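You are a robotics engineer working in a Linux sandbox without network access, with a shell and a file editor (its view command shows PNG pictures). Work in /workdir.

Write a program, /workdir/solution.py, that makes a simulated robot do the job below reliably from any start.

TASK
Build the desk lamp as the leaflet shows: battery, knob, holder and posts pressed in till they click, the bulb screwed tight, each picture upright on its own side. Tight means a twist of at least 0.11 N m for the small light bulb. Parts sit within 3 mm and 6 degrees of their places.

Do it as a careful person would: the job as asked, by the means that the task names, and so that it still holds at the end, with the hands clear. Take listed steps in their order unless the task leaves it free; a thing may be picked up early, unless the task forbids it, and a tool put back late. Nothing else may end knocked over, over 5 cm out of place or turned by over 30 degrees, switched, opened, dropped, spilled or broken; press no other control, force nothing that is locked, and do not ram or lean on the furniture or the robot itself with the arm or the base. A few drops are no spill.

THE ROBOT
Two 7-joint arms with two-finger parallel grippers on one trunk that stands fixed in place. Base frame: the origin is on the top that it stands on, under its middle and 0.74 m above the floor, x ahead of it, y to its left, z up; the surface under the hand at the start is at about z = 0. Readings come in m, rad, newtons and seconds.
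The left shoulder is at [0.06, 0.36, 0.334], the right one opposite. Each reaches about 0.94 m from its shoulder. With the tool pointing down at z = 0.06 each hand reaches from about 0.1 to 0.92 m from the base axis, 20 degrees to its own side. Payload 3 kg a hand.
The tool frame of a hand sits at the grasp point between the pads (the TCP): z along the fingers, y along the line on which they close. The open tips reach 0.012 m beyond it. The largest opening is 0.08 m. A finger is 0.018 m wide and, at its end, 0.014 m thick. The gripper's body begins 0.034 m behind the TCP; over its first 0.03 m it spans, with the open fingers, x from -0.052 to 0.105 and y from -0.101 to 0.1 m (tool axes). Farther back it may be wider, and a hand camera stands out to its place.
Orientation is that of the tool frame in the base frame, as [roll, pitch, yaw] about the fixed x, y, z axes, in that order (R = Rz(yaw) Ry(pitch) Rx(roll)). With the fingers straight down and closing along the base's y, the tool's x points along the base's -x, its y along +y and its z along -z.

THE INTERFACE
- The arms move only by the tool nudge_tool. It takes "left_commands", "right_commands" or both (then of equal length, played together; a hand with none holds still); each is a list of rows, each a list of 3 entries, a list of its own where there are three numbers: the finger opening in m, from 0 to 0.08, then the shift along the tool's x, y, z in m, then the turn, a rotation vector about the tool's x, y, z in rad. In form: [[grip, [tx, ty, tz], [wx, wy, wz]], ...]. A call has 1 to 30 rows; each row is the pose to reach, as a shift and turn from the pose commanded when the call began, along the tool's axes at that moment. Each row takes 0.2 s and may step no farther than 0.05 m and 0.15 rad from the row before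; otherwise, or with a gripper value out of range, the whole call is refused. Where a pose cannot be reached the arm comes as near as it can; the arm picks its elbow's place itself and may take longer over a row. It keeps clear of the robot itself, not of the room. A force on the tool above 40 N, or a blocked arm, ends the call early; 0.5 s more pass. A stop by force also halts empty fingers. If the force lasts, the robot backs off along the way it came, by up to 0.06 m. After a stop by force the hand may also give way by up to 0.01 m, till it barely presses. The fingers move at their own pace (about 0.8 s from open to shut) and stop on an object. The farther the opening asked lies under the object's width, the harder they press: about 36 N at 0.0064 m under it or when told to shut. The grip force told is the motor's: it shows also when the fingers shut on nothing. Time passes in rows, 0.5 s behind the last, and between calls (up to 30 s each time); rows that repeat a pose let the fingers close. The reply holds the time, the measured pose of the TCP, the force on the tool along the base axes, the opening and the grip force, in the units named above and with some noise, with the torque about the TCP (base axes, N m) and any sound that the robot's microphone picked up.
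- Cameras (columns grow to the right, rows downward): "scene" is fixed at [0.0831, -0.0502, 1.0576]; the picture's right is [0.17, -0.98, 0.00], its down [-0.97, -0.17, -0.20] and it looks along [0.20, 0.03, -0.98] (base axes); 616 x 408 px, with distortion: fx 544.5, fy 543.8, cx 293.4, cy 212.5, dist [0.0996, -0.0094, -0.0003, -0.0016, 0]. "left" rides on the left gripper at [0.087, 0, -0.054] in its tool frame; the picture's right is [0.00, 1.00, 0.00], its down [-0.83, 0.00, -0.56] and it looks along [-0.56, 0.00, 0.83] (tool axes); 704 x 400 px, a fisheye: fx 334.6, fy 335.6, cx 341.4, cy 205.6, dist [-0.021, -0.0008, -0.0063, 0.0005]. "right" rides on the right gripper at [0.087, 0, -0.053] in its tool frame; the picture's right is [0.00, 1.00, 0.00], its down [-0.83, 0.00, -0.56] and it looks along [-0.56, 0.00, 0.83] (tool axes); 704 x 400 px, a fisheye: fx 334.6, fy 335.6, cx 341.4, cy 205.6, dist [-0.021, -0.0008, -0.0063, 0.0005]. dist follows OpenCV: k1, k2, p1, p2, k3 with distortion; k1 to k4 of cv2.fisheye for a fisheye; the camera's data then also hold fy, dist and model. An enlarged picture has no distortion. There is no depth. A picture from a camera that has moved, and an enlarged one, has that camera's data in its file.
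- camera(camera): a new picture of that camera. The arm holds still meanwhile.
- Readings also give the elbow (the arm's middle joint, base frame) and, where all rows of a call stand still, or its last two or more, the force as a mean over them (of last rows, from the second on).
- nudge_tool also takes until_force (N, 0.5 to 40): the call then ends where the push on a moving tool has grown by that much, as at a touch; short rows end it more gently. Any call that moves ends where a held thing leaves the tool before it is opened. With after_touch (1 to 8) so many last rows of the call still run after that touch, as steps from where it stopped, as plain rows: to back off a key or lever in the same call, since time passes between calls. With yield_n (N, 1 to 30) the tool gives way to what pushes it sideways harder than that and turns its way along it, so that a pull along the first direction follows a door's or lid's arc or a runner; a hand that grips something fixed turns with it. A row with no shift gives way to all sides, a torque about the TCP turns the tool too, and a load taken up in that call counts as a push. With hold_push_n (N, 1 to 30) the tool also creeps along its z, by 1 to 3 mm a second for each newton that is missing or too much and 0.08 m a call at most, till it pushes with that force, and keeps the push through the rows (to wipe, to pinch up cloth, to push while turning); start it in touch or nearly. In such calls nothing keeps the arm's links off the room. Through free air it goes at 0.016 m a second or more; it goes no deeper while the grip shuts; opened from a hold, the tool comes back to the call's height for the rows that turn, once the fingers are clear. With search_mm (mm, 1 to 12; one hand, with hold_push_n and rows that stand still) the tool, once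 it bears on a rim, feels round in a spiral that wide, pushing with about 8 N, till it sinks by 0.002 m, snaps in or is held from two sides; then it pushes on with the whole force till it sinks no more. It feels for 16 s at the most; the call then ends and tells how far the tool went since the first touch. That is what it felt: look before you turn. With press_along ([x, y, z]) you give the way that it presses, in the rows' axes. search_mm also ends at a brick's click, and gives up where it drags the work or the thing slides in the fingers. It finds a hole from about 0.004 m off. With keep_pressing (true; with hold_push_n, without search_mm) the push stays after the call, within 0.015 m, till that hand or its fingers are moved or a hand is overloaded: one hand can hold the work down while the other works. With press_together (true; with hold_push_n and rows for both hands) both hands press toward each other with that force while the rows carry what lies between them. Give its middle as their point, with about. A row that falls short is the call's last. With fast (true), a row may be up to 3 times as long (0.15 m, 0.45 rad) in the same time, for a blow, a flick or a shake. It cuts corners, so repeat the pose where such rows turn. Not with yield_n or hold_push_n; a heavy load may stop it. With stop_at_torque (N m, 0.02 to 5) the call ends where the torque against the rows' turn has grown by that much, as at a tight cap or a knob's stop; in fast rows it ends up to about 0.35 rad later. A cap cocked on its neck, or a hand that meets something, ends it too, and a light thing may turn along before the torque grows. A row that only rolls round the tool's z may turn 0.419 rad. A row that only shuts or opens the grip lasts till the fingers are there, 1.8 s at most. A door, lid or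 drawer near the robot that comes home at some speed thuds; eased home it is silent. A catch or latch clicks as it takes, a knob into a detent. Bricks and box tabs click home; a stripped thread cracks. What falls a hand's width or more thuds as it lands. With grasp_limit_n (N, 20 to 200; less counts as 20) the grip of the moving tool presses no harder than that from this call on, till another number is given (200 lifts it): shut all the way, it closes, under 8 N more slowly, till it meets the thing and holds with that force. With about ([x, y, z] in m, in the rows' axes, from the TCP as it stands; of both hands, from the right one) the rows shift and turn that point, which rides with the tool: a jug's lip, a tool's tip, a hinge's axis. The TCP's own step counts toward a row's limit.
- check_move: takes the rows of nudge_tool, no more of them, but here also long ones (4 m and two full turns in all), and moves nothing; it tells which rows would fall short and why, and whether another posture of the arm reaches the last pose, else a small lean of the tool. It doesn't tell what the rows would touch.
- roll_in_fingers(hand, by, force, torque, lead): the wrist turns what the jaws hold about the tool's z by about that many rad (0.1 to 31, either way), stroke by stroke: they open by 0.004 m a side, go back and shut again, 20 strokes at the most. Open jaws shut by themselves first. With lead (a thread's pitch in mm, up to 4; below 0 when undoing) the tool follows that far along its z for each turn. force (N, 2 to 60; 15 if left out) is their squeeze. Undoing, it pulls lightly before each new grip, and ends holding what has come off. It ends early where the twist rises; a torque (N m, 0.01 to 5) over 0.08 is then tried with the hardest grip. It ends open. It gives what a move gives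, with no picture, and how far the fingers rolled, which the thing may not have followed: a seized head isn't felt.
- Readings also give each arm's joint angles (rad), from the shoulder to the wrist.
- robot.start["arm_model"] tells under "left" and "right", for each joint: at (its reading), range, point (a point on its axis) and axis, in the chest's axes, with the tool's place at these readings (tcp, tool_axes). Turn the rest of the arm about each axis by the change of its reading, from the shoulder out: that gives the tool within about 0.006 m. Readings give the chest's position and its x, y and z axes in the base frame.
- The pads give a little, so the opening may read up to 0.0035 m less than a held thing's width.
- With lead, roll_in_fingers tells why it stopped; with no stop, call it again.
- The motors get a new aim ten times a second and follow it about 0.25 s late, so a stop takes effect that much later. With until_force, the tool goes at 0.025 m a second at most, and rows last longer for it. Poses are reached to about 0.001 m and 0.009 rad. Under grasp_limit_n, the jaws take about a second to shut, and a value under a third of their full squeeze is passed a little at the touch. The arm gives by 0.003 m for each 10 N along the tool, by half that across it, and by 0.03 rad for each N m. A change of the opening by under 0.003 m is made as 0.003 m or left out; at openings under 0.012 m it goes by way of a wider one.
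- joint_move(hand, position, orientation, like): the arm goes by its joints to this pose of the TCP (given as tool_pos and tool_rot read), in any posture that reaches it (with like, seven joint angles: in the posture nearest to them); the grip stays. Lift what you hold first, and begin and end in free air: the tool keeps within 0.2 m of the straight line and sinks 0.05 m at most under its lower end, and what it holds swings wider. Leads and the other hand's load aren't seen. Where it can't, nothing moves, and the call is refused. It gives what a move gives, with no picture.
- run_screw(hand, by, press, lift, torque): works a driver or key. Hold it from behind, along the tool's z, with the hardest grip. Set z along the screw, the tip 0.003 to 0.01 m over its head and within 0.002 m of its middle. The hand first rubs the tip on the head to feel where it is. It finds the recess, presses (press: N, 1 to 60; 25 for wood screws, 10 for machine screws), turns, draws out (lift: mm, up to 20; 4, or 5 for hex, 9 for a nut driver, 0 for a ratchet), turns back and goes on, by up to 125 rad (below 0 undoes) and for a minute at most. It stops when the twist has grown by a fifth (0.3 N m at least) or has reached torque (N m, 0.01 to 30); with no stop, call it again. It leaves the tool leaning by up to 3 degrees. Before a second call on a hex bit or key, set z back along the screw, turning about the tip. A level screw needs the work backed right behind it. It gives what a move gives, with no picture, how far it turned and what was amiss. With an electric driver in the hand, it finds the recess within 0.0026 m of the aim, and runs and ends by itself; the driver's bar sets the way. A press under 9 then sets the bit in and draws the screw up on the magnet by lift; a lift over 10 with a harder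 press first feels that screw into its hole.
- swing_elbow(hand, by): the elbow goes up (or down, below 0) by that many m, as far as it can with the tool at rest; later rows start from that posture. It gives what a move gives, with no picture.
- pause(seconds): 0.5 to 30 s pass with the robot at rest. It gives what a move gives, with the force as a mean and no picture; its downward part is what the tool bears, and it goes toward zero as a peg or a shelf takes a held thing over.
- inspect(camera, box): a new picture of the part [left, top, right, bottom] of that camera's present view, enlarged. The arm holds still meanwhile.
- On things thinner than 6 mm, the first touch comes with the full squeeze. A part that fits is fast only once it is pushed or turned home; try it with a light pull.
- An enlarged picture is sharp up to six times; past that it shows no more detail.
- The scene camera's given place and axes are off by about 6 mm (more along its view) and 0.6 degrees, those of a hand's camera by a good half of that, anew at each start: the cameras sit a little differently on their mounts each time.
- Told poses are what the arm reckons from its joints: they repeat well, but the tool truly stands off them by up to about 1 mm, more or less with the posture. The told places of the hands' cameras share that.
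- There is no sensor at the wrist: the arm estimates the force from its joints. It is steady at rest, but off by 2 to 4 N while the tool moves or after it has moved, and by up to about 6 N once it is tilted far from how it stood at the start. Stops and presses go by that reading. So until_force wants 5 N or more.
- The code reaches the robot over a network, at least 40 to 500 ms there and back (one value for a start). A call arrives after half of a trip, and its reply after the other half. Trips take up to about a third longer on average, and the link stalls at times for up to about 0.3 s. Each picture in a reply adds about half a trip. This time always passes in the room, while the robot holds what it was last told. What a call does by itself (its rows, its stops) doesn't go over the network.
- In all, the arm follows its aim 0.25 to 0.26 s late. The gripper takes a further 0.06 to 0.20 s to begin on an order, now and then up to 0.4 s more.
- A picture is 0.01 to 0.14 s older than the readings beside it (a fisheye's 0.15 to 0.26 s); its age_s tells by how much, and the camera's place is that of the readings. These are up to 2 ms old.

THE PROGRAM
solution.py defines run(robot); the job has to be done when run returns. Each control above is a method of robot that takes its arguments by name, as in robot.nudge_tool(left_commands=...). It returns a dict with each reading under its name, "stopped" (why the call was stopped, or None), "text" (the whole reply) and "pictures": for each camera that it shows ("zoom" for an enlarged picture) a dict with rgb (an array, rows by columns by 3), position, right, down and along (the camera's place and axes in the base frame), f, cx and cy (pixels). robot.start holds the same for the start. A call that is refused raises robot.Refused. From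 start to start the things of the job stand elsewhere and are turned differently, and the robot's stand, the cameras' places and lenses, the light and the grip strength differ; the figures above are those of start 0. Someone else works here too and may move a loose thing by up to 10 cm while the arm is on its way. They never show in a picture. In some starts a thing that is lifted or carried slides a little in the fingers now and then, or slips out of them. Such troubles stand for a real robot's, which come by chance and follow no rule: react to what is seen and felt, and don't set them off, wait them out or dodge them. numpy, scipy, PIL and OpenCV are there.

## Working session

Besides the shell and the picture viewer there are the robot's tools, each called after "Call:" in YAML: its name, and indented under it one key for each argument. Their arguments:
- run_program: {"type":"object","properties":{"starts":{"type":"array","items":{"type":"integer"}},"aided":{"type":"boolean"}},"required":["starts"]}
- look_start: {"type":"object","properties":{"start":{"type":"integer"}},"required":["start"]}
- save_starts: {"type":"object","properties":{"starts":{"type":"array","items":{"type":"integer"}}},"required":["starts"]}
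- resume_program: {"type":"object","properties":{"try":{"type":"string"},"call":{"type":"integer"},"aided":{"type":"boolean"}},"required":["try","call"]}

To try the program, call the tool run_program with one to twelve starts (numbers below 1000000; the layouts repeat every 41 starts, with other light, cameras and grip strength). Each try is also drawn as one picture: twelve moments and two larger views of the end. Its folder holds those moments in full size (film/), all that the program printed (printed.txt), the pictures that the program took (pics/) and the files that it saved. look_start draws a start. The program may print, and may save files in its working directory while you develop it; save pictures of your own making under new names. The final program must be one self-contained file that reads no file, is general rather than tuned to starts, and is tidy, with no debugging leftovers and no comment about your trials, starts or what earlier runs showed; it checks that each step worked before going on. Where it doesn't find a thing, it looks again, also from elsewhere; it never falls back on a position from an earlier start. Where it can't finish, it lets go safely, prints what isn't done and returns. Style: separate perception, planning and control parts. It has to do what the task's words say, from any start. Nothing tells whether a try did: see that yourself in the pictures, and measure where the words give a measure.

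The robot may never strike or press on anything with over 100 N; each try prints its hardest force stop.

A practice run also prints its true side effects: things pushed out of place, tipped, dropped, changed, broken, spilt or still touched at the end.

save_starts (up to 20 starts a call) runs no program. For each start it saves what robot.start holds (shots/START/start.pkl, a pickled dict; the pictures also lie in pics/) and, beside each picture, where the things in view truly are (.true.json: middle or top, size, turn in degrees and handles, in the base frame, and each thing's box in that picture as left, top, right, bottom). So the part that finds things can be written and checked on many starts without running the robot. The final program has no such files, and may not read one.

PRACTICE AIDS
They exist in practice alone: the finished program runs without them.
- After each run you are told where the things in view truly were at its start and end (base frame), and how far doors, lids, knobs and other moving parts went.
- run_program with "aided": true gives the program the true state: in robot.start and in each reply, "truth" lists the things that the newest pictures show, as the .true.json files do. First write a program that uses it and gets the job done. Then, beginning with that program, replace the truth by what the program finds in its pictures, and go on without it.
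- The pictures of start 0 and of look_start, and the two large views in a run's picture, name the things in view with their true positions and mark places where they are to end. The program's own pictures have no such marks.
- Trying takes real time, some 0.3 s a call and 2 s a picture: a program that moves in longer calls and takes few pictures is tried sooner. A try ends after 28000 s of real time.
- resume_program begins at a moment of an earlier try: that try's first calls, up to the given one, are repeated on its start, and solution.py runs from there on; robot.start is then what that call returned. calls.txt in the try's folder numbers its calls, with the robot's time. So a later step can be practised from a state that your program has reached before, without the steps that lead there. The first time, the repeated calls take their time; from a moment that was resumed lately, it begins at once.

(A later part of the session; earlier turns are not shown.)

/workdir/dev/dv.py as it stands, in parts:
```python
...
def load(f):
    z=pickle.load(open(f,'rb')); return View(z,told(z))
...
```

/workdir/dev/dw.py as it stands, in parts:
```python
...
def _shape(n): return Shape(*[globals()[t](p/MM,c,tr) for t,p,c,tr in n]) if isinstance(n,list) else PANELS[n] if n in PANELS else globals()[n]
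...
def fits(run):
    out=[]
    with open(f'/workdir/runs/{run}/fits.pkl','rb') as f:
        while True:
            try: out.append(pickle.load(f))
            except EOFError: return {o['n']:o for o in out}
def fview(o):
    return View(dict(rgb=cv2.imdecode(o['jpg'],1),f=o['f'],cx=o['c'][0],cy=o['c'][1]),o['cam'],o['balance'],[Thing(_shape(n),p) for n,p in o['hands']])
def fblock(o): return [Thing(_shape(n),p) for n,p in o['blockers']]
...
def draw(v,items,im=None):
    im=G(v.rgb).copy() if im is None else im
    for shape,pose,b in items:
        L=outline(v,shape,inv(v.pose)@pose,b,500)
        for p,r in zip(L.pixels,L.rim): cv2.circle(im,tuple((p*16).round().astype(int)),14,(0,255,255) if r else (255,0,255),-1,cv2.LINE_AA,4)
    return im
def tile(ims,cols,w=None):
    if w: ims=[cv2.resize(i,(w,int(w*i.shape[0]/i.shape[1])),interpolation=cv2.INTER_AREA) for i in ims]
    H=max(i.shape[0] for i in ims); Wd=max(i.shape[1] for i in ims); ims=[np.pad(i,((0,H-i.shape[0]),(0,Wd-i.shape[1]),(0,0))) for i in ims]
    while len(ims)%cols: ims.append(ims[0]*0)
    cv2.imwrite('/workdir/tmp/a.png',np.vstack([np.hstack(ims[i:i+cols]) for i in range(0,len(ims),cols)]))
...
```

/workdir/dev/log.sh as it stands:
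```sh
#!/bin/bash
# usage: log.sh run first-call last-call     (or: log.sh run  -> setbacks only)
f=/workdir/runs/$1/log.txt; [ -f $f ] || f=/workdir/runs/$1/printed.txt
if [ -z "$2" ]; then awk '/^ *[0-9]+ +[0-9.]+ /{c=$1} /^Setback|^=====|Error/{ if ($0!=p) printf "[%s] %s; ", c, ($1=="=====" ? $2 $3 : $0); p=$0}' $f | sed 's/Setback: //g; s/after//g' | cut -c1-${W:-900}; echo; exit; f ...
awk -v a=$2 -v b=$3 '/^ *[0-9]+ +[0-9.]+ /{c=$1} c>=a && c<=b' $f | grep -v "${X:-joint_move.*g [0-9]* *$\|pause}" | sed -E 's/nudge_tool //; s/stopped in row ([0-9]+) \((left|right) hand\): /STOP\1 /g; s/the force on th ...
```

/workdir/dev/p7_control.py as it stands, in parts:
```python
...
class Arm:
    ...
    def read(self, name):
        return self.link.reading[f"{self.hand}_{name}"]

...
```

```bash
cd /workdir/dev; cat p8_scout.py p9_build.py
```

```text
# ======================================================================================
# Control: looking round, and keeping track of things
# ======================================================================================

UNSURVEYED = Shape(Solid(box((100, 800), 1100, (0, 270))),
                   bulk=[box((100, 560), 1100, (0, 135)), box((560, 800), 1100, (0, 270))])
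LOOSE = {"base": BASE, "stand": FULL_STAND, "rack": FULL_RACK, "roof": ROOF,
         "battery": BATTERY, "knob": KNOB, "holder": HOLDER, "bulb": BULB}
# Hand, the place that it looks at, and the azimuth and slant of its view.
SURVEYS = [
    [("right", (0.33, -0.25), 0.0, 0.0), ("right", (0.43, -0.05), 0.0, 0.2),
     ("left", (0.43, 0.1), 0.0, 0.2), ("left", (0.33, 0.33), 0.0, 0.0)],
    [("left", (0.2, 0.1), -1.6, 0.3), ("right", (0.2, -0.1), 1.6, 0.3),
     ("right", (0.42, -0.3), -1.2, 0.4), ("left", (0.42, 0.3), 1.2, 0.4)]]


class Scout:
    """Takes the cameras to where they are needed and puts what they show into the world."""

    def __init__(self, crew):
        self.crew, self.world = crew, crew.world

    def wide_views(self, survey):
        """Views of the table from high up; a hand that holds something leaves its share to the other."""
        views = []
        for hand, (x, y), azimuth, slant in survey:
            hand = OTHER[hand] if self.crew.arms[hand].part else hand
            cameras = [camera_pose((x, y, 0), distance, azimuth + more, slant)
                       for distance in (0.55, 0.5) for more in (0, 0.4, -0.4)]
            for _, _, posture in self.crew.vantages(hand, cameras)[:1]:
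                self.crew.travel(hand, posture)
                views.append(self.crew.look(hand))
        return views

    def search_table(self, shapes, needed):
        """Looks for the named shapes, from more sides if a needed one is missing; returns those found and the views."""
        views, found = [], {}
        for survey in SURVEYS:
            views += self.wide_views(survey)
            found |= find_things(views, {n: s for n, s in shapes.items() if n not in found}, list(found.values()))
            if not (missing := [name for name in needed if name not in found]):
                return found, views
        raise Setback(f"not found: {', '.join(missing)}")

    def survey(self):
        """Calibrates the cameras on the lamp's base, then finds everything on the table."""
        self.world.put("unsurveyed", Thing(UNSURVEYED, np.eye(4)))
        for arm in self.crew.arms.values():
            arm.glide(shift(-0.05, 0, max(0.42 - arm.pose[2, 3], 0)) @ arm.aim, 0.045)
        base = self.search_table({"base": BASE}, ["base"])[0]["base"]
        for hand in HANDS:
            base = self.calibrate(hand, base)
        found, views = self.search_table(LOOSE, LOOSE)
        for name, thing in found.items():
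            self.world.put(name, Thing(thing.shape.kind, thing.pose))
        for name, post in posts_in(found["stand"], views, POST_NAMES).items():
            self.world.put(name, post, "stand")
        self.world.right_wall = (right_edge(views) or self.world.right_wall) + 0.005
        if leaflet := find_leaflet(views):
            self.world.put("leaflet", leaflet)
        self.read_rack(list(PANELS))
        self.world.take("unsurveyed")

    def resurvey(self):
        """Looks over the table again, for what has gone astray and for whatever else has been moved."""
        world = self.world
        needed = {world.carriers.get(name) or name for name in world.astray}
        shapes = {name: world.whole(name).shape for name in LOOSE if name in world.things and not world.carriers[name]}
        shapes |= {part.name: part.shape for part in STEPS if part.name in needed}
        found, views = self.search_table(shapes, needed)
        moved = [name for name, thing in found.items()
                 if name in needed or np.linalg.norm(thing.middle - world.whole(name).middle) > 0.008]
        for name in moved:
            world.move(name, found[name].pose) if name in world.things else world.put(name, found[name])
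        if "stand" in moved:
            for name, post in posts_in(world.things["stand"], views, world.riders("stand")).items():
                world.put(name, post, "stand")
        if "rack" in moved and world.riders("rack"):
            self.read_rack(world.riders("rack"))
        world.astray.clear()

    def calibrate(self, hand, base):
        """Views the base from several sides and corrects the camera's mount by it; returns the base as measured."""
        cameras = [camera_pose(base.middle, distance, azimuth, slant) for azimuth in np.arange(-3, 3.2, 0.4)
                   for distance, slant in ((0.3, 0.05), (0.3, 0.35), (0.33, 0.6))]
        vantages, views = self.crew.vantages(hand, cameras), []
        for count in (4, 3, 3):
            chosen = []
            for _ in range(min(count, len(vantages))):
                taken = [view.pose for view in views] + [camera for _, camera, _ in chosen]
                novelty = [min([gap(camera, c)[1] + 5 * gap(camera, c)[0] for c in taken], default=0) - 1.5 * cost
                           for cost, camera, _ in vantages]
                chosen.append(vantages.pop(int(np.argmax(novelty))))
            for _, _, posture in sorted(chosen, key=lambda vantage: vantage[2][6]):
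                self.crew.travel(hand, posture)
                views.append(self.crew.look(hand, base.corners))
            if result := calibrate(views, base):
                self.crew.eyes[hand].mount = self.crew.eyes[hand].mount @ result[0]
                return Thing(BASE, result[1])
        raise Setback(f"the {hand} camera can't be calibrated")

    def read_rack(self, names):
        """Looks at the panels' faces to tell which is which."""
        rack, views = self.world.things["rack"], []
        cameras = [camera_pose(rack.middle, 0.42, yaw_of(rack.pose) + side + more, slant)
                   for side in (-math.pi / 2, math.pi / 2) for more in (0, 0.35, -0.35) for slant in (0.5, 0.75)]
        options = [(cost + camera[2, 3] * 5, hand, posture) for hand in HANDS if not self.crew.arms[hand].part
                   for cost, camera, posture in self.crew.vantages(hand, cameras)]
        for _, hand, posture in sorted(options, key=lambda option: option[0])[:4]:
            self.crew.travel(hand, posture)
            views.append(self.crew.look(hand, rack.corners))
            rack = Thing(RACK, refine(views, rack, rack.pose, NEARLY, 0.005)[0])
            if panels := panels_in(rack, views, names):
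                self.world.put("rack", rack)
                for name, thing in panels.items():
                    self.world.put(name, thing, "rack")
                return
        raise Setback("the panels can't be told apart")

    def locate(self, hand, name):
        """Measures, from where the hand is, a thing that should be near its known pose."""
        world, arm = self.world, self.crew.arms[hand]
        name = "rack" if world.carriers[name] == "rack" else name
        with_it = POST_NAMES if name == "base" and set(POST_NAMES) <= set(world.riders(name)) else []
        thing = joined(*[world.things[each] for each in (name, *with_it)])
        blockers = world.others(name, *with_it) + ([arm.held] if arm.part else [])
        pose, match = settle(self.crew.look(hand, thing.corners), thing, NEARLY, 0.004, blockers)
        if match < 0.55 and thing.shape in STANCES and not world.carriers[name]:
            view = self.crew.look(hand, thing.middle + box(*[0.1 + thing.shape.radius] * 2, 0.02))
            find = spot(view, thing.shape, thing.middle, 0.06, blockers)
            if find.score > 0.5:
                closer = settle(self.crew.look(hand, find.thing.corners), find.thing, NEARLY, 0.003, blockers)
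                pose, match = closer if closer[1] > match else (pose, match)
        if match < 0.3:
            raise Lost(name)
        world.move(name, pose)

    def gauge(self, hand):
        """Measures how the hand's load sits in its fingers."""
        arm = self.crew.arms[hand]
        pose, match = in_fingers(self.crew.look(hand, grown(arm.held, 0.006)), arm.held, arm.pose)
        if match < 0.3:
            raise Setback(f"the {arm.part.name} can't be made out in the fingers")
        arm.load.pose = inv(arm.pose) @ pose

    def gauge_panel(self, hand):
        """Measures a held panel, which its own camera sees edge on, with the other camera as well."""
        arm, helper = self.crew.arms[hand], OTHER[hand]
        held, lamp = arm.held, self.world.whole("base")
        self.face(helper, held)
        view = self.crew.look(helper, np.vstack([held.corners, lamp.corners]))
        seen, _ = refine([view], lamp, lamp.pose, (0.003,) * 3 + (0.006,) * 3 + (0,), 0.003, [held])
        view.pose = lamp.pose @ inv(seen) @ view.pose
        pose, _ = refine([view], held, arm.pose, (0.003, 0, 0.003, 0, 0.05, 0, 0), 0.008, [lamp])
        own = self.crew.look(hand, held.corners)
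        pose, match = refine([view, own], Thing(held.shape, pose), arm.pose, (0.001, 0.3 * MM, 0.001, 0.008, 0.01, 0.008, 0), 1 * MM)
        if match < 0.5:
            raise Setback(f"the {arm.part.name} panel can't be made out in the fingers")
        arm.load.pose = inv(arm.pose) @ pose

    def face(self, hand, panel):
        """Brings a camera to where it sees a panel's face and what lies under it, unless it is there already."""
        target, now = panel.middle - (0, 0, 0.05), self.crew.arms[hand].pose @ self.crew.eyes[hand].mount
        if unit(target - now[:3, 3]) @ now[:3, 2] > 0.98 and abs(now[:3, 2] @ panel.pose[:3, 1]) > 0.45:
            return
        cameras = [camera_pose(target, distance, yaw_of(panel.pose) + side + more, slant) for side in (-math.pi / 2, math.pi / 2)
                   for more in (0, 0.45, -0.45, 0.85, -0.85) for distance in (0.4, 0.5) for slant in (0.7, 0.9, 1.1)]
        vantages = self.crew.vantages(hand, cameras, alone=False)
        if not vantages:
            raise Setback(f"the {hand} camera can't get a view of the panel")
        _, _, posture = min(vantages, key=lambda v: v[0] - 4 * abs(v[1][:3, 2] @ panel.pose[:3, 1]))
        self.crew.travel(hand, posture, alone=False)

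    def confirm(self, hand, name):
        """Makes sure that a part that was just let go stands at its seat."""
        thing, others = self.world.things[name], self.world.others(name)
        pose, match = refine([self.crew.look(hand, grown(thing, 0.006))], thing, thing.pose, SEATED, 0.003, others)
        distance, angle = gap(thing.pose, pose)
        if match < 0.25 or distance > 0.003 or angle > 0.1:
            self.world.take(name)
            raise Lost(name, "doesn't stand at its seat")


# ======================================================================================
# Control: building the lamp
# ======================================================================================

class Builder:
    """Brings part after part from where it lies to its seat."""

    TOUCH, PRESS, TWIST = 8.0, 32.0, 0.25
    HOME, PATIENCE = 1.5 * MM, 20
    FEELING = [(0, 0), (0, 0), (0.7, 0), (-0.7, 0), (0, 0.7), (0, -0.7), (1.4, 0), (-1.4, 0)]

    def __init__(self, robot):
        self.crew = Crew(robot)
        self.scout = Scout(self.crew)
        self.world, self.tactics, self.arms = self.crew.world, self.crew.tactics, self.crew.arms
        self.misses = 0

    def close_on(self, arm, part, grasp, pose):
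        """Goes straight in to the grasp, shuts the fingers and makes sure that the part is between them."""
        tool = pose @ grasp.pose
        arm.grip = grasp.opening
        if (arm.steer(tool @ shift(z=-0.035), until_force=self.TOUCH).stopped
                or arm.steer(tool, until_force=self.TOUCH).stopped):
            arm.glide(arm.aim @ shift(z=-0.04))
            raise Lost(part.name, "or something else was in the fingers' way")
        arm.set_grip(0.0)
        arm.link.rest()
        if not max(grasp.width - 0.0036, arm.EMPTY) < arm.width < grasp.width + 0.002:
            self.let_go(arm, grasp, tool @ shift(z=-0.06))
            raise Lost(part.name, "didn't come to lie between the fingers")
        in_hand = inv(arm.pose) @ pose
        in_hand[1, 3] -= apply(in_hand, grasp.pose[:3, 3])[1]
        arm.hold(part, in_hand)

    def let_go(self, arm, grasp, away):
        arm.forget_load()
        arm.set_grip(grasp.opening)
        arm.glide(away)

    def pick(self, part, reach):
        """Picks the part up, unless a close look shows that the reach has to be planned anew."""
        arm = self.arms[reach.hand]
        self.crew.travel(reach.hand, reach.posture)
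        arm.set_grip(max(0.06, reach.grasp.opening))
        self.scout.locate(reach.hand, part.name)
        pose = self.world.things[part.name].pose
        distance, angle = gap(pose @ reach.grasp.pose, reach.tool)
        if distance < 0.005 and angle < 0.1:
            self.close_on(arm, part, reach.grasp, pose)
            self.world.take(part.name)
            arm.rise(0.045, 0.012)

    def put_down(self, part, reach):
        arm = self.arms[reach.hand]
        self.crew.travel(reach.hand, reach.posture)
        self.scout.gauge(reach.hand)
        arm.steer(shift(z=-0.5 * MM) @ reach.pose @ inv(arm.load.pose), until_force=6.0)
        self.world.put(part.name, Thing(part.shape, reach.pose))
        self.let_go(arm, reach.grasp, arm.aim @ shift(z=-0.06))

    def hand_over(self, part, give, take):
        giver, taker = self.arms[give.hand], self.arms[take.hand]
        self.crew.travel(give.hand, give.posture)
        giver.steer(give.tool)
        self.crew.travel(take.hand, take.posture, alone=False)
        taker.set_grip(max(0.06, take.grasp.opening))
        self.scout.gauge(give.hand)
        view = self.crew.look(take.hand, grown(giver.held, 0.004))
        pose, match = refine([view], giver.held, giver.held.pose, (0.002,) * 3 + (0.01,) * 3 + (0,), 0.003)
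        if match < 0.25:
            raise Setback(f"the {take.hand} camera doesn't make out the {part.name}")
        self.close_on(taker, part, take.grasp, pose)
        self.let_go(giver, give.grasp, giver.aim @ shift(z=-0.06))

    def seat(self, part, reach):
        """Lines the part up over its seat, lowers it in, makes it fast and lets go."""
        arm = self.arms[reach.hand]
        seat = inv(self.world.things["base"].pose) @ reach.pose
        aside = shift(*np.array(self.FEELING[self.misses % len(self.FEELING)]) * MM)

        def over(height):
            return shift(z=height) @ self.world.things["base"].pose @ seat @ aside @ inv(arm.load.pose)

        def proud():
            return (inv(self.world.things["base"].pose @ seat) @ arm.held.pose)[2, 3]

        self.crew.travel(reach.hand, reach.posture)
        for height in (0.012, 0.003):
            self.scout.locate(arm.hand, "base")
            self.scout.gauge_panel(arm.hand) if part.fit == "slide" else self.scout.gauge(arm.hand)
            distance, angle = gap(over(0), reach.tool)
            if distance > 0.008 or angle > 0.1:
                return
            if arm.steer(over(part.entry + height), until_force=self.TOUCH).stopped:
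                arm.rise(0.02)
                raise Setback(f"the {part.name} met something over its seat")
        arm.steer(over(part.entry + 0.001))
        clicked = arm.steer(over(-0.002), until_force=self.TOUCH).clicked
        if part.fit == "click" and not clicked:
            clicked = arm.steer(over(-0.012), 0.002, until_force=self.PRESS).clicked
        arm.relax()
        if part.fit == "click" and not clicked:
            self.scout.gauge(arm.hand)
        if not clicked and proud() > (part.entry - 0.005 if part.fit == "screw" else self.HOME):
            self.misses += 1
            arm.glide(over(part.entry + 0.01))
            raise Setback(f"the {part.name} didn't go in")
        if part.fit == "screw":
            self.screw(arm, reach.grasp, self.world.things["base"].pose @ seat, proud())
        self.world.put(part.name, Thing(part.shape, self.world.things["base"].pose @ seat), "base")
        self.let_go(arm, reach.grasp, shift(z=0.06) @ arm.aim)
        if part.fit == "click" and not clicked:
            self.press_home(arm, part)
        self.scout.locate(arm.hand, "base")
        self.scout.confirm(OTHER[arm.hand] if part.fit == "slide" else arm.hand, part.name)

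    def press_home(self, arm, part):
        """Presses on the top of a part that is all but in its seat, with the shut fingertips."""
        top = apply(self.world.things[part.name].pose, (0, 0, part.shape.high[2]))
        down = shift(*top) @ turn(z=yaw_of(arm.pose @ FINGERS_DOWN)) @ FINGERS_DOWN @ shift(z=-0.012)
        arm.set_grip(0.0)
        arm.steer(down @ shift(z=-0.006), until_force=self.TOUCH)
        arm.steer(down @ shift(z=0.014), 0.002, until_force=36.0)
        arm.rise(0.06)
        arm.set_grip(0.04)

    def screw(self, arm, grasp, seat, proud):
        """Turns the bulb in, stroke by stroke, till the twist has risen twice running."""
        arm.forget_load()
        stops = 0
        for _ in range(14):
            arm.set_grip(grasp.opening)
            axis = flat_pose(*seat[:2, 3], yaw_of(arm.pose @ FINGERS_DOWN), seat[2, 3] + proud + 46 * MM) @ FINGERS_DOWN
            axis = axis @ turn(z=np.clip(arm.chain.roll_to(arm.joints, -1.7), -3, 3))
            for _ in range(2):
                arm.steer(axis)
            arm.set_grip(0.0)
            arm.link.rest()
            proud -= arm.pose[2, 3]
            stopped = any(arm.play([arm.aim @ turn(z=0.055 * (k + 1)) for k in range(27)],
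                                   hold_push_n=12.0, stop_at_torque=self.TWIST).stopped for _ in range(2))
            arm.link.rest()
            proud += arm.pose[2, 3]
            print("proud", proud)
            stops = stops + 1 if stopped else 0
            if stops == 2:
                return
        raise Setback("the bulb doesn't come tight")

    def advance(self, part, finals):
        """Takes the part one step toward its seat."""
        arm = next((arm for arm in self.arms.values() if arm.part), None)
        if arm is None:
            step, reaches = self.pick, [self.tactics.pick(part, self.world.things[part.name].pose, finals)[0]]
        else:
            held = Grasp(inv(arm.load.pose), arm.width)
            if reach := cheapest(self.tactics.seatings(part, arm.hand, [held])):
                step, reaches = self.seat, [reach]
            elif meeting := self.tactics.meeting(part, arm.hand, held, finals):
                step, reaches = self.hand_over, meeting
            else:
                step, reaches = self.put_down, [self.tactics.resting_place(part, arm.hand, held, finals)]
        if reaches[0] is None:
            raise Setback(f"there is no way on with the {part.name}")
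        try:
            step(part, *reaches)
        except Setback:
            self.tactics.tried += reaches
            raise

    def fit(self, part):
        """Works at one part, through setbacks, till it is seated."""
        self.misses, self.tactics.tried = 0, []
        for _ in range(self.PATIENCE):
            try:
                if self.world.astray:
                    self.scout.resurvey()
                if self.world.carriers.get(part.name) == "base":
                    return
                self.advance(part, self.tactics.final_grasps(part))
            except Setback as setback:
                print(f"Setback: {setback}")
                if isinstance(setback, Lost) and not any(arm.part and arm.part.name == setback.name for arm in self.arms.values()):
                    self.world.astray.add(setback.name)
        raise Setback(f"the {part.name} couldn't be fitted")


def run(robot):
    builder = Builder(robot)
    builder.scout.survey()
    for part in STEPS:
        builder.fit(part)
    for hand in HANDS:
        builder.crew.park(hand)
```

```bash
cd /workdir/dev; cat x_debug.py dw.py t_plan.py; ls /workdir /workdir/runs /workdir/runs/015_start4; df -h /workdir | tail -1
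```

```text
# ---- development hooks (not part of the final program) ----
import pickle, time, sys, traceback, os
np.set_printoptions(precision=2, suppress=True, linewidth=170)
_D = dict(calls=0, fits=0, crew=None, t0=time.time())
def _who(n=2):
    f = sys._getframe(n); names = []
    while f and len(names) < 6:
        if f.f_code.co_name not in ('act', 'play', 'glide', 'steer', 'swing', '_act', 'rise', '_check', '<genexpr>', '<module>', 'run', '_run', 'wrapper'): names.append(f.f_code.co_name)
        f = f.f_back
    return names[0] if names else ''
_act0 = Link.act
def _act(self, control, **a):
    _D['calls'] += 1
    r = _act0(self, control, **a)
    hand = a.get('hand') or ('left' if 'left_commands' in a else 'right' if 'right_commands' in a else _D.get('hand', 'left'))
    _D['hand'] = hand
    extra = {k: v[:60] if isinstance(v, str) else v for k, v in r.items() if k not in _D.setdefault('keys', set(self.robot.start)) and k not in ('truth',) and 'mean force' not in k and 'joints allow' not in k and not k.startswith('stopped')}
    opts = {k: v for k, v in a.items() if k not in ('left_commands', 'right_commands', 'position', 'orientation', 'like', 'hand', 'seconds')}
    rows = a.get(hand + '_commands')
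    print('%4d %6.1f %-9s %-5s %-10s' % (_D['calls'], r['clock'], _who(), hand, control[:10]), np.array(r[hand + '_tool_pos']) * 1e3, 'F', np.array(r[hand + '_force']).round(1),
          'Mz %.2f w %.1f g %.0f' % (r[hand + '_torque'][2], r[hand + '_grip_width'] * 1e3, r[hand + '_grasp_force']),
          ('rows %d %s' % (len(rows), np.r_[rows[-1][1], rows[-1][2]] * 1e3)) if rows else '', opts or '', extra or '', (r['stopped'] or '').replace('the force on the tool changed by as much as was asked', 'force').split('; the commanded')[0])
    with open('texts.txt', 'a') as f: f.write('--- %d %s\n%s\n' % (_D['calls'], control, r['text']))
    return r
Link.act = _act
_snap0 = Eye.snap
def _snap(self, *a, **k):
    v = _snap0(self, *a, **k); _D['calls'] += 1; v.call = _D['calls']; v.hand = self.arm.hand; v.tool = self.arm.pose
    return v
Eye.snap = _snap
def _name(shape):
    for k, v in list(globals().items()) + list(PANELS.items()):
        if v is shape: return k
    return shape.pieces and [(type(p).__name__, p.points, p.colour, p.traced) for p in shape.pieces]
_refine0 = refine
def refine(views, thing, frame, spread, reach, blockers=()):
    pose, match = _refine0(views, thing, frame, spread, reach, blockers)
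    who = sys._getframe(1).f_code.co_name
    who = sys._getframe(2).f_code.co_name if who == 'settle' else who
    who = 'gauge' if who == 'in_fingers' else who
    if who not in ('spot', 'find_leaflet'):
        _D['fits'] += 1; v = views[-1]
        d = step_of(inv(frame) @ pose @ inv(thing.pose) @ frame)
        print('     fit %d (call %d) %s %s match %.2f moved' % (_D['fits'], v.call, who, str(_name(thing.shape))[:8], match), d * 1e3)
        with open('fits.pkl', 'ab') as f:
            pickle.dump(dict(n=_D['fits'], call=v.call, who=who, shape=_name(thing.shape), prior=thing.pose, pose=pose, frame=frame, spread=spread, reach=reach, match=match,
                             blockers=[(_name(b.shape), b.pose) for b in blockers], hands=[(_name(b.shape), b.pose) for b in v.hands], cam=v.pose, f=v.f, c=v.centre, tool=v.tool,
                             balance=v.balance, jpg=cv2.imencode('.jpg', v.rgb, [cv2.IMWRITE_JPEG_QUALITY, 97])[1]), f)
    return pose, match
_fit0 = Builder.fit
def _fit(self, part):
    _D['crew'] = self.crew
    c = self.crew
    print('=====', part.name, 'after call', _D['calls'], 'cpu %.0f real %.0f' % (time.process_time(), time.time() - _D['t0']))
    state = dict(things={n: (_name(t.shape), t.pose) for n, t in c.world.things.items()}, carriers=dict(c.world.carriers), wall=c.world.right_wall, calls=_D['calls'],
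                 eyes={h: (e.mount, e.balance, {k: v for k, v in e.lens.items()}) for h, e in c.eyes.items()}, start={k: v for k, v in c.link.robot.start.items() if k != 'pictures'} if 'start' not in _D else _D['start'],
                 grips={h: a.grip for h, a in c.arms.items()}, part=part.name)
    pickle.dump(state, open('state_%s.pkl' % part.name.replace(' ', ''), 'wb'))
    return _fit0(self, part)
Builder.fit = _fit
def _shape(n): return PANELS[n] if n in PANELS else globals()[n]
def restore(robot, path):
    st = pickle.load(open(path, 'rb')); _D['start'] = st['start']; _D['calls'] = st['calls']
    now = dict(robot.start)
    robot.start.setdefault('arm_model', st['start']['arm_model'])
    robot.start['pictures'] = {h: st['eyes'][h][2] for h in HANDS}
    for k, v in st['start'].items(): robot.start.setdefault(k, v)
    b = Builder(robot); c = b.crew
    c.link.act('pause', seconds=.5)
    for h in HANDS:
        c.eyes[h].mount, c.eyes[h].balance, _ = st['eyes'][h]; c.arms[h].grip = st['grips'][h]; c.arms[h].aim = c.arms[h].pose
    for n, (s, p) in st['things'].items(): c.world.put(n, Thing(_shape(s), p), st['carriers'][n])
    c.world.right_wall = st['wall']
    return b, [p.name for p in STEPS].index(st['part'])

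_init0 = Link.__init__
class _Spy:
    def __init__(self, robot): self.__dict__['r'] = robot
    def __getattr__(self, n): return getattr(self.r, n)
    def inspect(self, **a):
        r = self.r.inspect(**a)
        if r.get('truth'):
            with open('truth.pkl', 'ab') as f: pickle.dump((_D['calls'] + 1, r['truth']), f)
        return r
def _init(self, robot): _init0(self, _Spy(robot))
Link.__init__ = _init
import pickle,json,sys,time,glob
for _f in ['p0_geo','p1_shapes','p2_kit','p3_vision','p4_find','p5_plan','p6_moves']: exec(open(f'/workdir/dev/{_f}.py').read())
np.set_printoptions(precision=2,suppress=True,linewidth=170)
def _shape(n): return Shape(*[globals()[t](p/MM,c,tr) for t,p,c,tr in n]) if isinstance(n,list) else PANELS[n] if n in PANELS else globals()[n]
def state(path):
    st=pickle.load(open(path,'rb')); C={h:Chain(st['start'],h) for h in HANDS}; W=World([c.shoulder for c in C.values()])
    for n,(s,p) in st['things'].items(): W.put(n,Thing(_shape(s),p),st['carriers'][n])
    W.right_wall=st['wall']; return W,Tactics(Planner(W,C))
def plot(W,balls=None,f='/workdir/tmp/a.png',k=800):
    im=np.full((int(.9*k),int(1.3*k),3),255,'u1'); px=lambda p:np.c_[(.65-p[:,1])*k,(.82-p[:,0])*k].astype(np.int32)
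    for P,b in W.boxes()[2:]:
        c=apply(P,b); cv2.polylines(im,[cv2.convexHull(px(c))],True,(0,0,0) if c[:,2].max()>.05 else (0,140,0),1)
    for n,t in W.things.items(): cv2.putText(im,n,tuple(px(t.middle[None])[0].tolist()),0,.35,(200,0,0))
    if balls is not None:
        for b in balls: cv2.circle(im,tuple(px(b[None,:3])[0].tolist()),int(b[3]*k),(0,0,255),1)
    if f: cv2.imwrite(f,im)
    return im
PART={p.name:p for p in STEPS}
def fits(run):
    out=[]
    with open(f'/workdir/runs/{run}/fits.pkl','rb') as f:
        while True:
            try: out.append(pickle.load(f))
            except EOFError: return {o['n']:o for o in out}
def fview(o):
    return View(dict(rgb=cv2.imdecode(o['jpg'],1),f=o['f'],cx=o['c'][0],cy=o['c'][1]),o['cam'],o['balance'],[Thing(_shape(n),p) for n,p in o['hands']])
def fblock(o): return [Thing(_shape(n),p) for n,p in o['blockers']]
def G(im,gam=.55): return (255*(im[...,::-1]/255.)**gam).astype('u1')
def draw(v,items,im=None):
    im=G(v.rgb).copy() if im is None else im
    for shape,pose,b in items:
        L=outline(v,shape,inv(v.pose)@pose,b,500)
        for p,r in zip(L.pixels,L.rim): cv2.circle(im,tuple((p*16).round().astype(int)),14,(0,255,255) if r else (255,0,255),-1,cv2.LINE_AA,4)
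    return im
def tile(ims,cols,w=None):
    if w: ims=[cv2.resize(i,(w,int(w*i.shape[0]/i.shape[1])),interpolation=cv2.INTER_AREA) for i in ims]
    H=max(i.shape[0] for i in ims); Wd=max(i.shape[1] for i in ims); ims=[np.pad(i,((0,H-i.shape[0]),(0,Wd-i.shape[1]),(0,0))) for i in ims]
    while len(ims)%cols: ims.append(ims[0]*0)
    cv2.imwrite('/workdir/tmp/a.png',np.vstack([np.hstack(ims[i:i+cols]) for i in range(0,len(ims),cols)]))
def show(run,ns,cols=3,w=520):
    F=fits(run); ims=[]
    for n in ns:
        o=F[n]; v=fview(o); im=draw(v,[(_shape(o['shape']),o['pose'],fblock(o))]); cv2.putText(im,'%d %s %.2f'%(n,o['who'],o['match']),(8,28),0,.9,(255,255,255),2); ims.append(im)
    tile(ims,cols,w)
if __name__=='__main__' and len(sys.argv)>2 and sys.argv[0].endswith('dw.py'): show(sys.argv[1],eval(sys.argv[2]),*map(int,sys.argv[3:]))
import pickle,json,sys,time
for _f in ['p0_geo','p1_shapes','p2_kit','p3_vision','p4_find','p5_plan','p6_moves']: exec(open(f'/workdir/dev/{_f}.py').read())
np.set_printoptions(precision=2,suppress=True,linewidth=170)
def tpose(t,z=0): return flat_pose(*t['centre'][:2],math.radians(t['yaw']),z)
def make(s,rng):
    st=pickle.load(open(f'/workdir/shots/{s}/start.pkl','rb')); T={}
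    for c in ('scene','left','right'):
        for t in json.load(open(f'/workdir/shots/{s}/pics/000_{c}.true.json'))['things']: T[t['name']+(str(t['centre']) if 'post' in t['name'] else '')]=t
    import os
    f=f'/workdir/runs/008_start{s}/views.pkl'
    if os.path.exists(f): T.update(pickle.load(open(f,'rb'))[1])
    C={h:Chain(st,h) for h in HANDS}; W=World([c.shoulder for c in C.values()])
    def add(n,S,key,rest=np.eye(4),yaw=None):
        if key not in T: print('missing',key,end=' '); return
        t=T[key]; P=turn(z=math.radians(t['yaw']) if yaw is None else yaw)@rest
        W.put(n,Thing(S,shift(*(np.array(t['centre'])-apply(P,S.middle))[:2])@P))
    add('base',BASE,'lamp base'); add('stand',STAND,'lamp parts stand'); add('battery',BATTERY,'lamp battery'); add('knob',KNOB,'dimmer knob'); add('roof',ROOF,'lamp roof')
    add('holder',HOLDER,'bulb holder',STANCES[HOLDER][0],rng.uniform(0,6.28)); add('bulb',BULB,'small light bulb',STANCES[BULB][0],rng.uniform(0,6.28))
    if 'stand' in W.things:
        for n,p in zip(POST_NAMES,STAND_PLACES): W.put(n,Thing(POST,W.things['stand'].pose@shift(*np.array(p)*MM)),'stand')
    else:
        for n,t in zip(POST_NAMES,[t for k,t in T.items() if 'post' in k]): W.put(n,Thing(POST,tpose(t,.018)),'stand')
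    ps={n:t for n in PANELS for k,t in T.items() if n in k}
    for n,t in ps.items(): W.put(n,Thing(PANELS[n],tpose(t,.004)),'rack')
    if len(ps)==4: W.put('rack',Thing(RACK,flat_pose(*np.mean([t['centre'][:2] for t in ps.values()],0),math.radians(t['yaw']))))
    t=T['lamp leaflet']; W.put('leaflet',Thing(LEAFLET,tpose(t)@shift(0,-.093,.006)@turn(x=math.pi/3)))
    return W,Tactics(Planner(W,C))
if __name__=='__main__':
  for s in eval(sys.argv[1]):
    W,K=make(s,np.random.default_rng(s)); line=[]; t0=time.time()
    for part in STEPS:
        if part.name not in W.things: continue
        fin=K.final_grasps(part); txt=part.name[:6]+':'
        for it in range(3):
            r,ch=K.pick(part,W.things[part.name].pose,fin)
            if r is None: txt+='NOPICK'; break
            txt+='%s%.1f'%(r.hand[0],r.cost)+('/%d°'%math.degrees(lean_of(r.tool@FINGERS_DOWN)) if lean_of(r.tool@FINGERS_DOWN)>.05 else '')
            W.take(part.name); h,g=r.hand,r.grasp
            if ch==2:
                p=K.resting_place(part,h,g,fin)
                if p is None: txt+='NOREST'; break
                W.put(part.name,Thing(part.shape,p.pose)); txt+='_'; continue
            if ch==1:
                m=K.meeting(part,h,g,fin)
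                if m is None: txt+='NOMEET'; break
                txt+='(z%d,%.2f,%.1f)'%(g.pose[2,3]*1e3,m[1].tool[2,3],m[0].cost+m[1].cost); h,g=m[1].hand,m[1].grasp
            se=cheapest(K.seatings(part,h,[g])); txt+='>%.1f'%se.cost; break
        W.put(part.name,Thing(part.shape,W.things['base'].pose@part.seats[0]),'base'); line.append(txt)
    print(s,' '.join(line),'%.0fs'%(time.time()-t0),flush=True)
/workdir:
__pycache__
dev
pics
runs
shots
solution.py
start0
tmp

/workdir/runs:
002_start0
003_start0
004_start0
005_start5
005_start6
005_start9
006_start0
007_start12
008_start1
008_start10
008_start2
008_start3
008_start4
008_start5
008_start6
008_start7
008_start8
008_start9
009_start1
010_start1
011_start1
012_start1
013_start1
014_start1
015_start0
015_start1
015_start2
015_start3
015_start4
015_start5
016_start3

/workdir/runs/015_start4:
calls.txt
film
film.png
fits.pkl
pics
printed.txt
solution.py
state_battery.pkl
state_bulb.pkl
state_holder.pkl
state_knob.pkl
state_post1.pkl
state_post2.pkl
state_post3.pkl
state_post4.pkl
state_rocket.pkl
state_tree.pkl
texts.txt
truth.pkl
/dev/vda        252G  2.7G   79G   4% /
```

```bash
cd /workdir/dev; for s in 0 1 2 3 4 5; do echo "-- $s"; W=700 ./log.sh 015_start$s; done; python3 dw.py 015_start1 "[62,63,64,65]" 2 640; grep -n "fit 6[0-9] " ../runs/015_start1/printed.txt
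```

```text
-- 0
[63] battery; [63] there is no way on with the battery; 

-- 1
[64] battery; [102] knob; [141] holder; [231] bulb; [281] the right camera doesn't make out the bulb; [281] there is no way on with the bulb; 

-- 2
[64] battery; [99] knob; [133] holder; [222] the holder didn't go in; [227] the base isn't where it was; [254] not found: base; 

-- 3
[66] battery; [101] the battery didn't go in; [101] there is no way on with the battery; 

-- 4
[65] battery; [100] knob; [139] holder; [239] bulb; [392] post1; [428] post2; [463] post3; [499] post4; [535] tree; [577] rocket; [609] the rocket met something over its seat; [622] the rocket panel can't be made out in the fingers; [630] the base isn't where it was; [673] not found: base; [688] the base isn't where it was; [714] not found: base; 

-- 5
[64] battery; [103] knob; [135] holder; [200] bulb; [320] post1; [354] post2; [392] post3; [428] post4; [462] tree; [504] rocket; [536] the rocket met something over its seat; [565] the base isn't where it was; [608] not found: base; 

272:     fit 60 (call 255) gauge BULB match 0.86 moved [ -0.32  -0.16   0.38  -0.52   1.46 -14.19]
282:     fit 61 (call 265) locate BULB match 0.79 moved [-0.38 -0.27  0.41  0.28  0.26 -1.95]
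299:     fit 62 (call 282) gauge BULB match 0.43 moved [-0.01 -0.06  0.4   0.34  2.1  -0.15]
300:     fit 63 (call 282) gauge BULB match 0.51 moved [ 0.15 -0.05  0.28  0.19  0.98 -0.35]
301:     fit 64 (call 282) gauge BULB match 0.48 moved [ 0.05 -0.06  0.03  0.21  1.04 -0.34]
302:     fit 65 (call 283) hand_over BULB match 0.20 moved [ 0.83 -0.11 -1.18 -0.97  1.44 -0.03]
```

View /workdir/tmp/a.png

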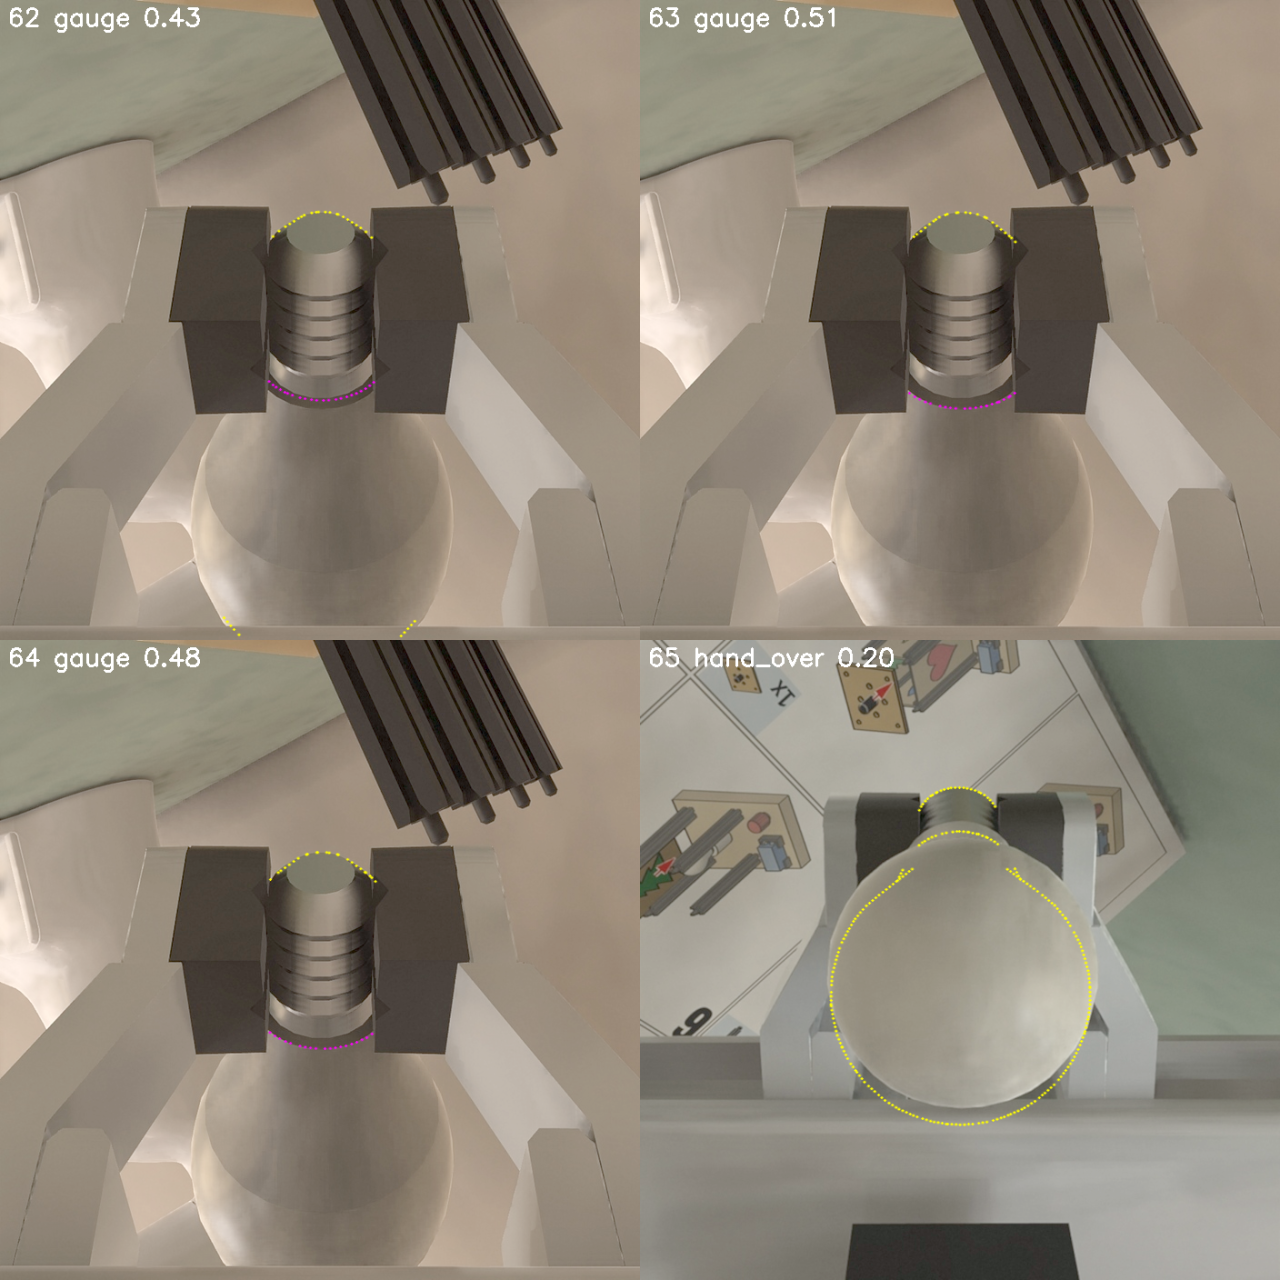

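```bash
cd /workdir/dev; cat > tr.py <<'EOF'
import pickle,sys,numpy as np
def truths(run):
    out=[]
    with open(f'/workdir/runs/{run}/truth.pkl','rb') as f:
        while True:
            try: out.append(pickle.load(f))
            except EOFError: return out
if __name__=='__main__':
  for run in sys.argv[1:]:
    T=truths(run); last={}; ev={}
    for call,tr in T:
        things=tr if isinstance(tr,list) else tr.get('things',tr)
        for t in things:
            n=t['name']
            if 'post' in n: continue
            c=np.array(t.get('centre',t.get('top',[0,0,0])))*1e3
            if n in last and np.linalg.norm(c-last[n])>3: ev.setdefault(n,[]).append('%d:%s'%(call,c.round().astype(int).tolist()))
            elif n not in last: ev.setdefault(n,[]).append('%d:%s'%(call,c.round().astype(int).tolist()))
            else: continue
            last[n]=c
    print('--',run)
    for n,e in ev.items():
        if len(e)>1: print(' ',n[:22],' '.join(e[:3]).replace(', ',','),'...',e[-1].replace(', ',',') if len(e)>3 else '')
EOF
python3 tr.py 015_start{1,2,4,5}; for s in 1 2 4 5; do echo -- $s; grep -E "fit .* (gauge|locate)" ../runs/015_start$s/printed.txt | awk '{gsub(/[][]/," "); m=0; for(i=10;i<=12;i++) if($i>m||-$i>m) m=($i>0?$i:-$i); if(m>2.5) print}' | cut -c1-120 | head -12; done
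```

```text
-- 015_start1
  bulb holder 6:[504,-19,14] 161:[250,-90,47] 170:[249,-84,14] ... 232:[234,72,28]
  small light bulb 6:[480,89,14] 255:[459,30,48] 265:[459,30,14] ... 282:[468,66,158]
  lamp battery 6:[250,191,9] 85:[325,59,67] 89:[324,59,49] ... 103:[325,60,29]
  dimmer knob 6:[171,-101,9] 124:[315,122,77] 128:[316,121,55] ... 142:[316,120,33]
-- 015_start2
  lamp base 6:[399,85,18] 228:[345,108,57] 234:[306,354,438] ... 438:[308,353,435]
  bulb holder 6:[486,-76,14] 152:[250,-1,48] 165:[244,0,14] ... 234:[333,342,456]
  lamp battery 6:[244,-77,9] 82:[442,39,72] 86:[442,38,50] ... 510:[264,399,431]
  dimmer knob 6:[215,-215,9] 118:[467,94,78] 122:[467,94,55] ... 540:[240,343,433]
-- 015_start4
  green tree panel 6:[377,490,59] 557:[372,128,220] 565:[373,129,196] ... 578:[373,129,75]
  blue rocket panel 6:[453,344,59] 598:[333,169,220] 605:[336,169,193] ... 694:[343,341,426]
  bulb holder 6:[509,16,14] 168:[250,-30,49] 180:[255,-34,14] ... 240:[332,129,28]
  small light bulb 6:[534,-187,14] 260:[221,-30,48] 270:[221,-31,14] ... 393:[332,129,61]
  lamp battery 6:[136,99,9] 83:[244,149,71] 87:[244,150,50] ... 240:[244,154,29]
  dimmer knob 6:[185,3,9] 122:[246,90,78] 126:[246,89,56] ... 240:[244,93,33]
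-- 015_start5
  green tree panel 6:[413,505,59] 484:[360,67,219] 492:[361,68,196] ... 505:[362,68,75]
  blue rocket panel 6:[436,342,59] 525:[324,111,220] 532:[322,111,194] ... 588:[343,342,426]
  bulb holder 6:[143,-81,14] 166:[466,70,161] 183:[321,72,73] ... 201:[322,71,28]
  small light bulb 6:[454,100,14] 223:[470,-66,219] 237:[321,70,111] ... 321:[322,71,61]
  lamp battery 6:[529,-141,9] 84:[234,104,72] 90:[236,102,50] ... 104:[236,102,29]
  dimmer knob 6:[144,-6,9] 120:[231,42,78] 124:[231,42,55] ... 463:[232,39,33]
-- 1
-- 2
-- 4
     fit 135 (call 601) gauge_panel  ('Solid match 0.70 moved   3.25  0.3   2.48 -3.23  1.34  1.88 
     fit 136 (call 601) gauge_panel rocket match 0.74 moved   2.86  0.   -2.85 -0.   -1.71  0.   
     fit 140 (call 606) gauge_panel rocket match 0.56 moved   5.51  0.    0.76 -0.    0.24  0.   
     fit 150 (call 631) locate  ('Solid match 0.24 moved   0.33  1.12  3.73 -0.53  0.13 -0.78 
     fit 151 (call 648) locate  ('Solid match 0.14 moved  -0.72 -0.12  8.14  0.67  1.42 -4.45 
     fit 152 (call 689) locate  ('Solid match 0.10 moved   0.04 -0.35 19.77 -0.84  0.16 14.68 
-- 5
     fit 14 (call 87) gauge BATTERY match 0.83 moved  -2.88 -0.33  1.14 -1.36 -7.44 -7.06 
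     fit 33 (call 147) locate HOLDER match 0.86 moved   0.41  3.01 -0.04 -2.04 -0.43 -5.61 
     fit 126 (call 533) gauge_panel rocket match 0.36 moved   -3.55   0.    -2.06  -0.   -22.35   0.   
     fit 141 (call 583) locate  ('Solid match 0.08 moved   2.53  0.94  0.91 -0.81 -0.67 -3.47 
```

```bash
cd /workdir/dev; python3 - <<'EOF'
exec(open('dw.py').read().split("if __name__")[0])
ims=[]
for run,ns in (('015_start4',[134,150,151,152]),('015_start5',[141,142])):
    F=fits(run)
    for n in ns:
        if n not in F: continue
        o=F[n]; v=fview(o); im=draw(v,[(_shape(o['shape']),o['prior'],fblock(o))]); cv2.putText(im,'%d %s %.2f'%(n,o['who'],o['match']),(8,28),0,.9,(255,255,255),2); ims.append(im)
tile(ims,3,520)
EOF
./log.sh 015_start4 620 650 | cut -c1-150 | head -30
```

```text
 621 1209.7 seat left [326.7 168.7 239.6] F [0. -1.1 2.6] Mz 0.09 w 2.4 g 44 rows 1 [-4.08 -0.0 22.1 -4.4 5.4 6.8] {'uf': 8.0} 
 fit 146 (call 623) locate [('Solid match 0.49 moved [1.88 0.3 1.6 -2.4 0.0 1.2]
 fit 147 (call 624) gauge_panel [('Solid match 0.16 moved [0.32 0.2 0.5 0.4 0.8 1.2]
 fit 148 (call 624) gauge_panel rocket match 0.00 moved [-0. -0. 0. 0. 0. 0.]
 fit 149 (call 625) gauge_panel rocket match 0.49 moved [-0.02 0.0 -0.0 0.3 0.0 -0.4]
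Setback: the rocket panel can't be made out in the fingers
 629 1224.1 travel left [340.7 168.7 263.9] F [-1. -0.3 0.3] Mz 0.11 w 2.4 g 44 rows 1 [-5.52 0.0 19.2 0. 0. 0. ] {'uf': 10.0} 
 fit 150 (call 631) locate [('Solid match 0.24 moved [0.33 1.1 3.7 -0.5 0.1 -0.7]
Setback: the base isn't where it was
 632 1227.3 travel left [340.5 168.9 284.1] F [0. 0.3 -0.7] Mz -0.12 w 2.4 g 45 rows 1 [5.52 -0.0 -19.2 0. 0. 0. ] 
 646 1272.6 travel left [334.6 165.3 264.3] F [1.7 0.3 1. ] Mz 0.15 w 2.4 g 44 rows 1 [-5.41 -0.0 19.2 0. 0. 0. ] {'uf': 10.0} 
 fit 151 (call 648) locate [('Solid match 0.14 moved [-0.72 -0.1 8.1 0.6 1.4 -4.4]
Setback: the base isn't where it was
 649 1276.0 travel left [334.2 165.5 284. ] F [0. -0.5 -0.6] Mz -0.30 w 2.4 g 44 rows 1 [5.41 0.0 -19.2 0. 0. 0. ] 
```

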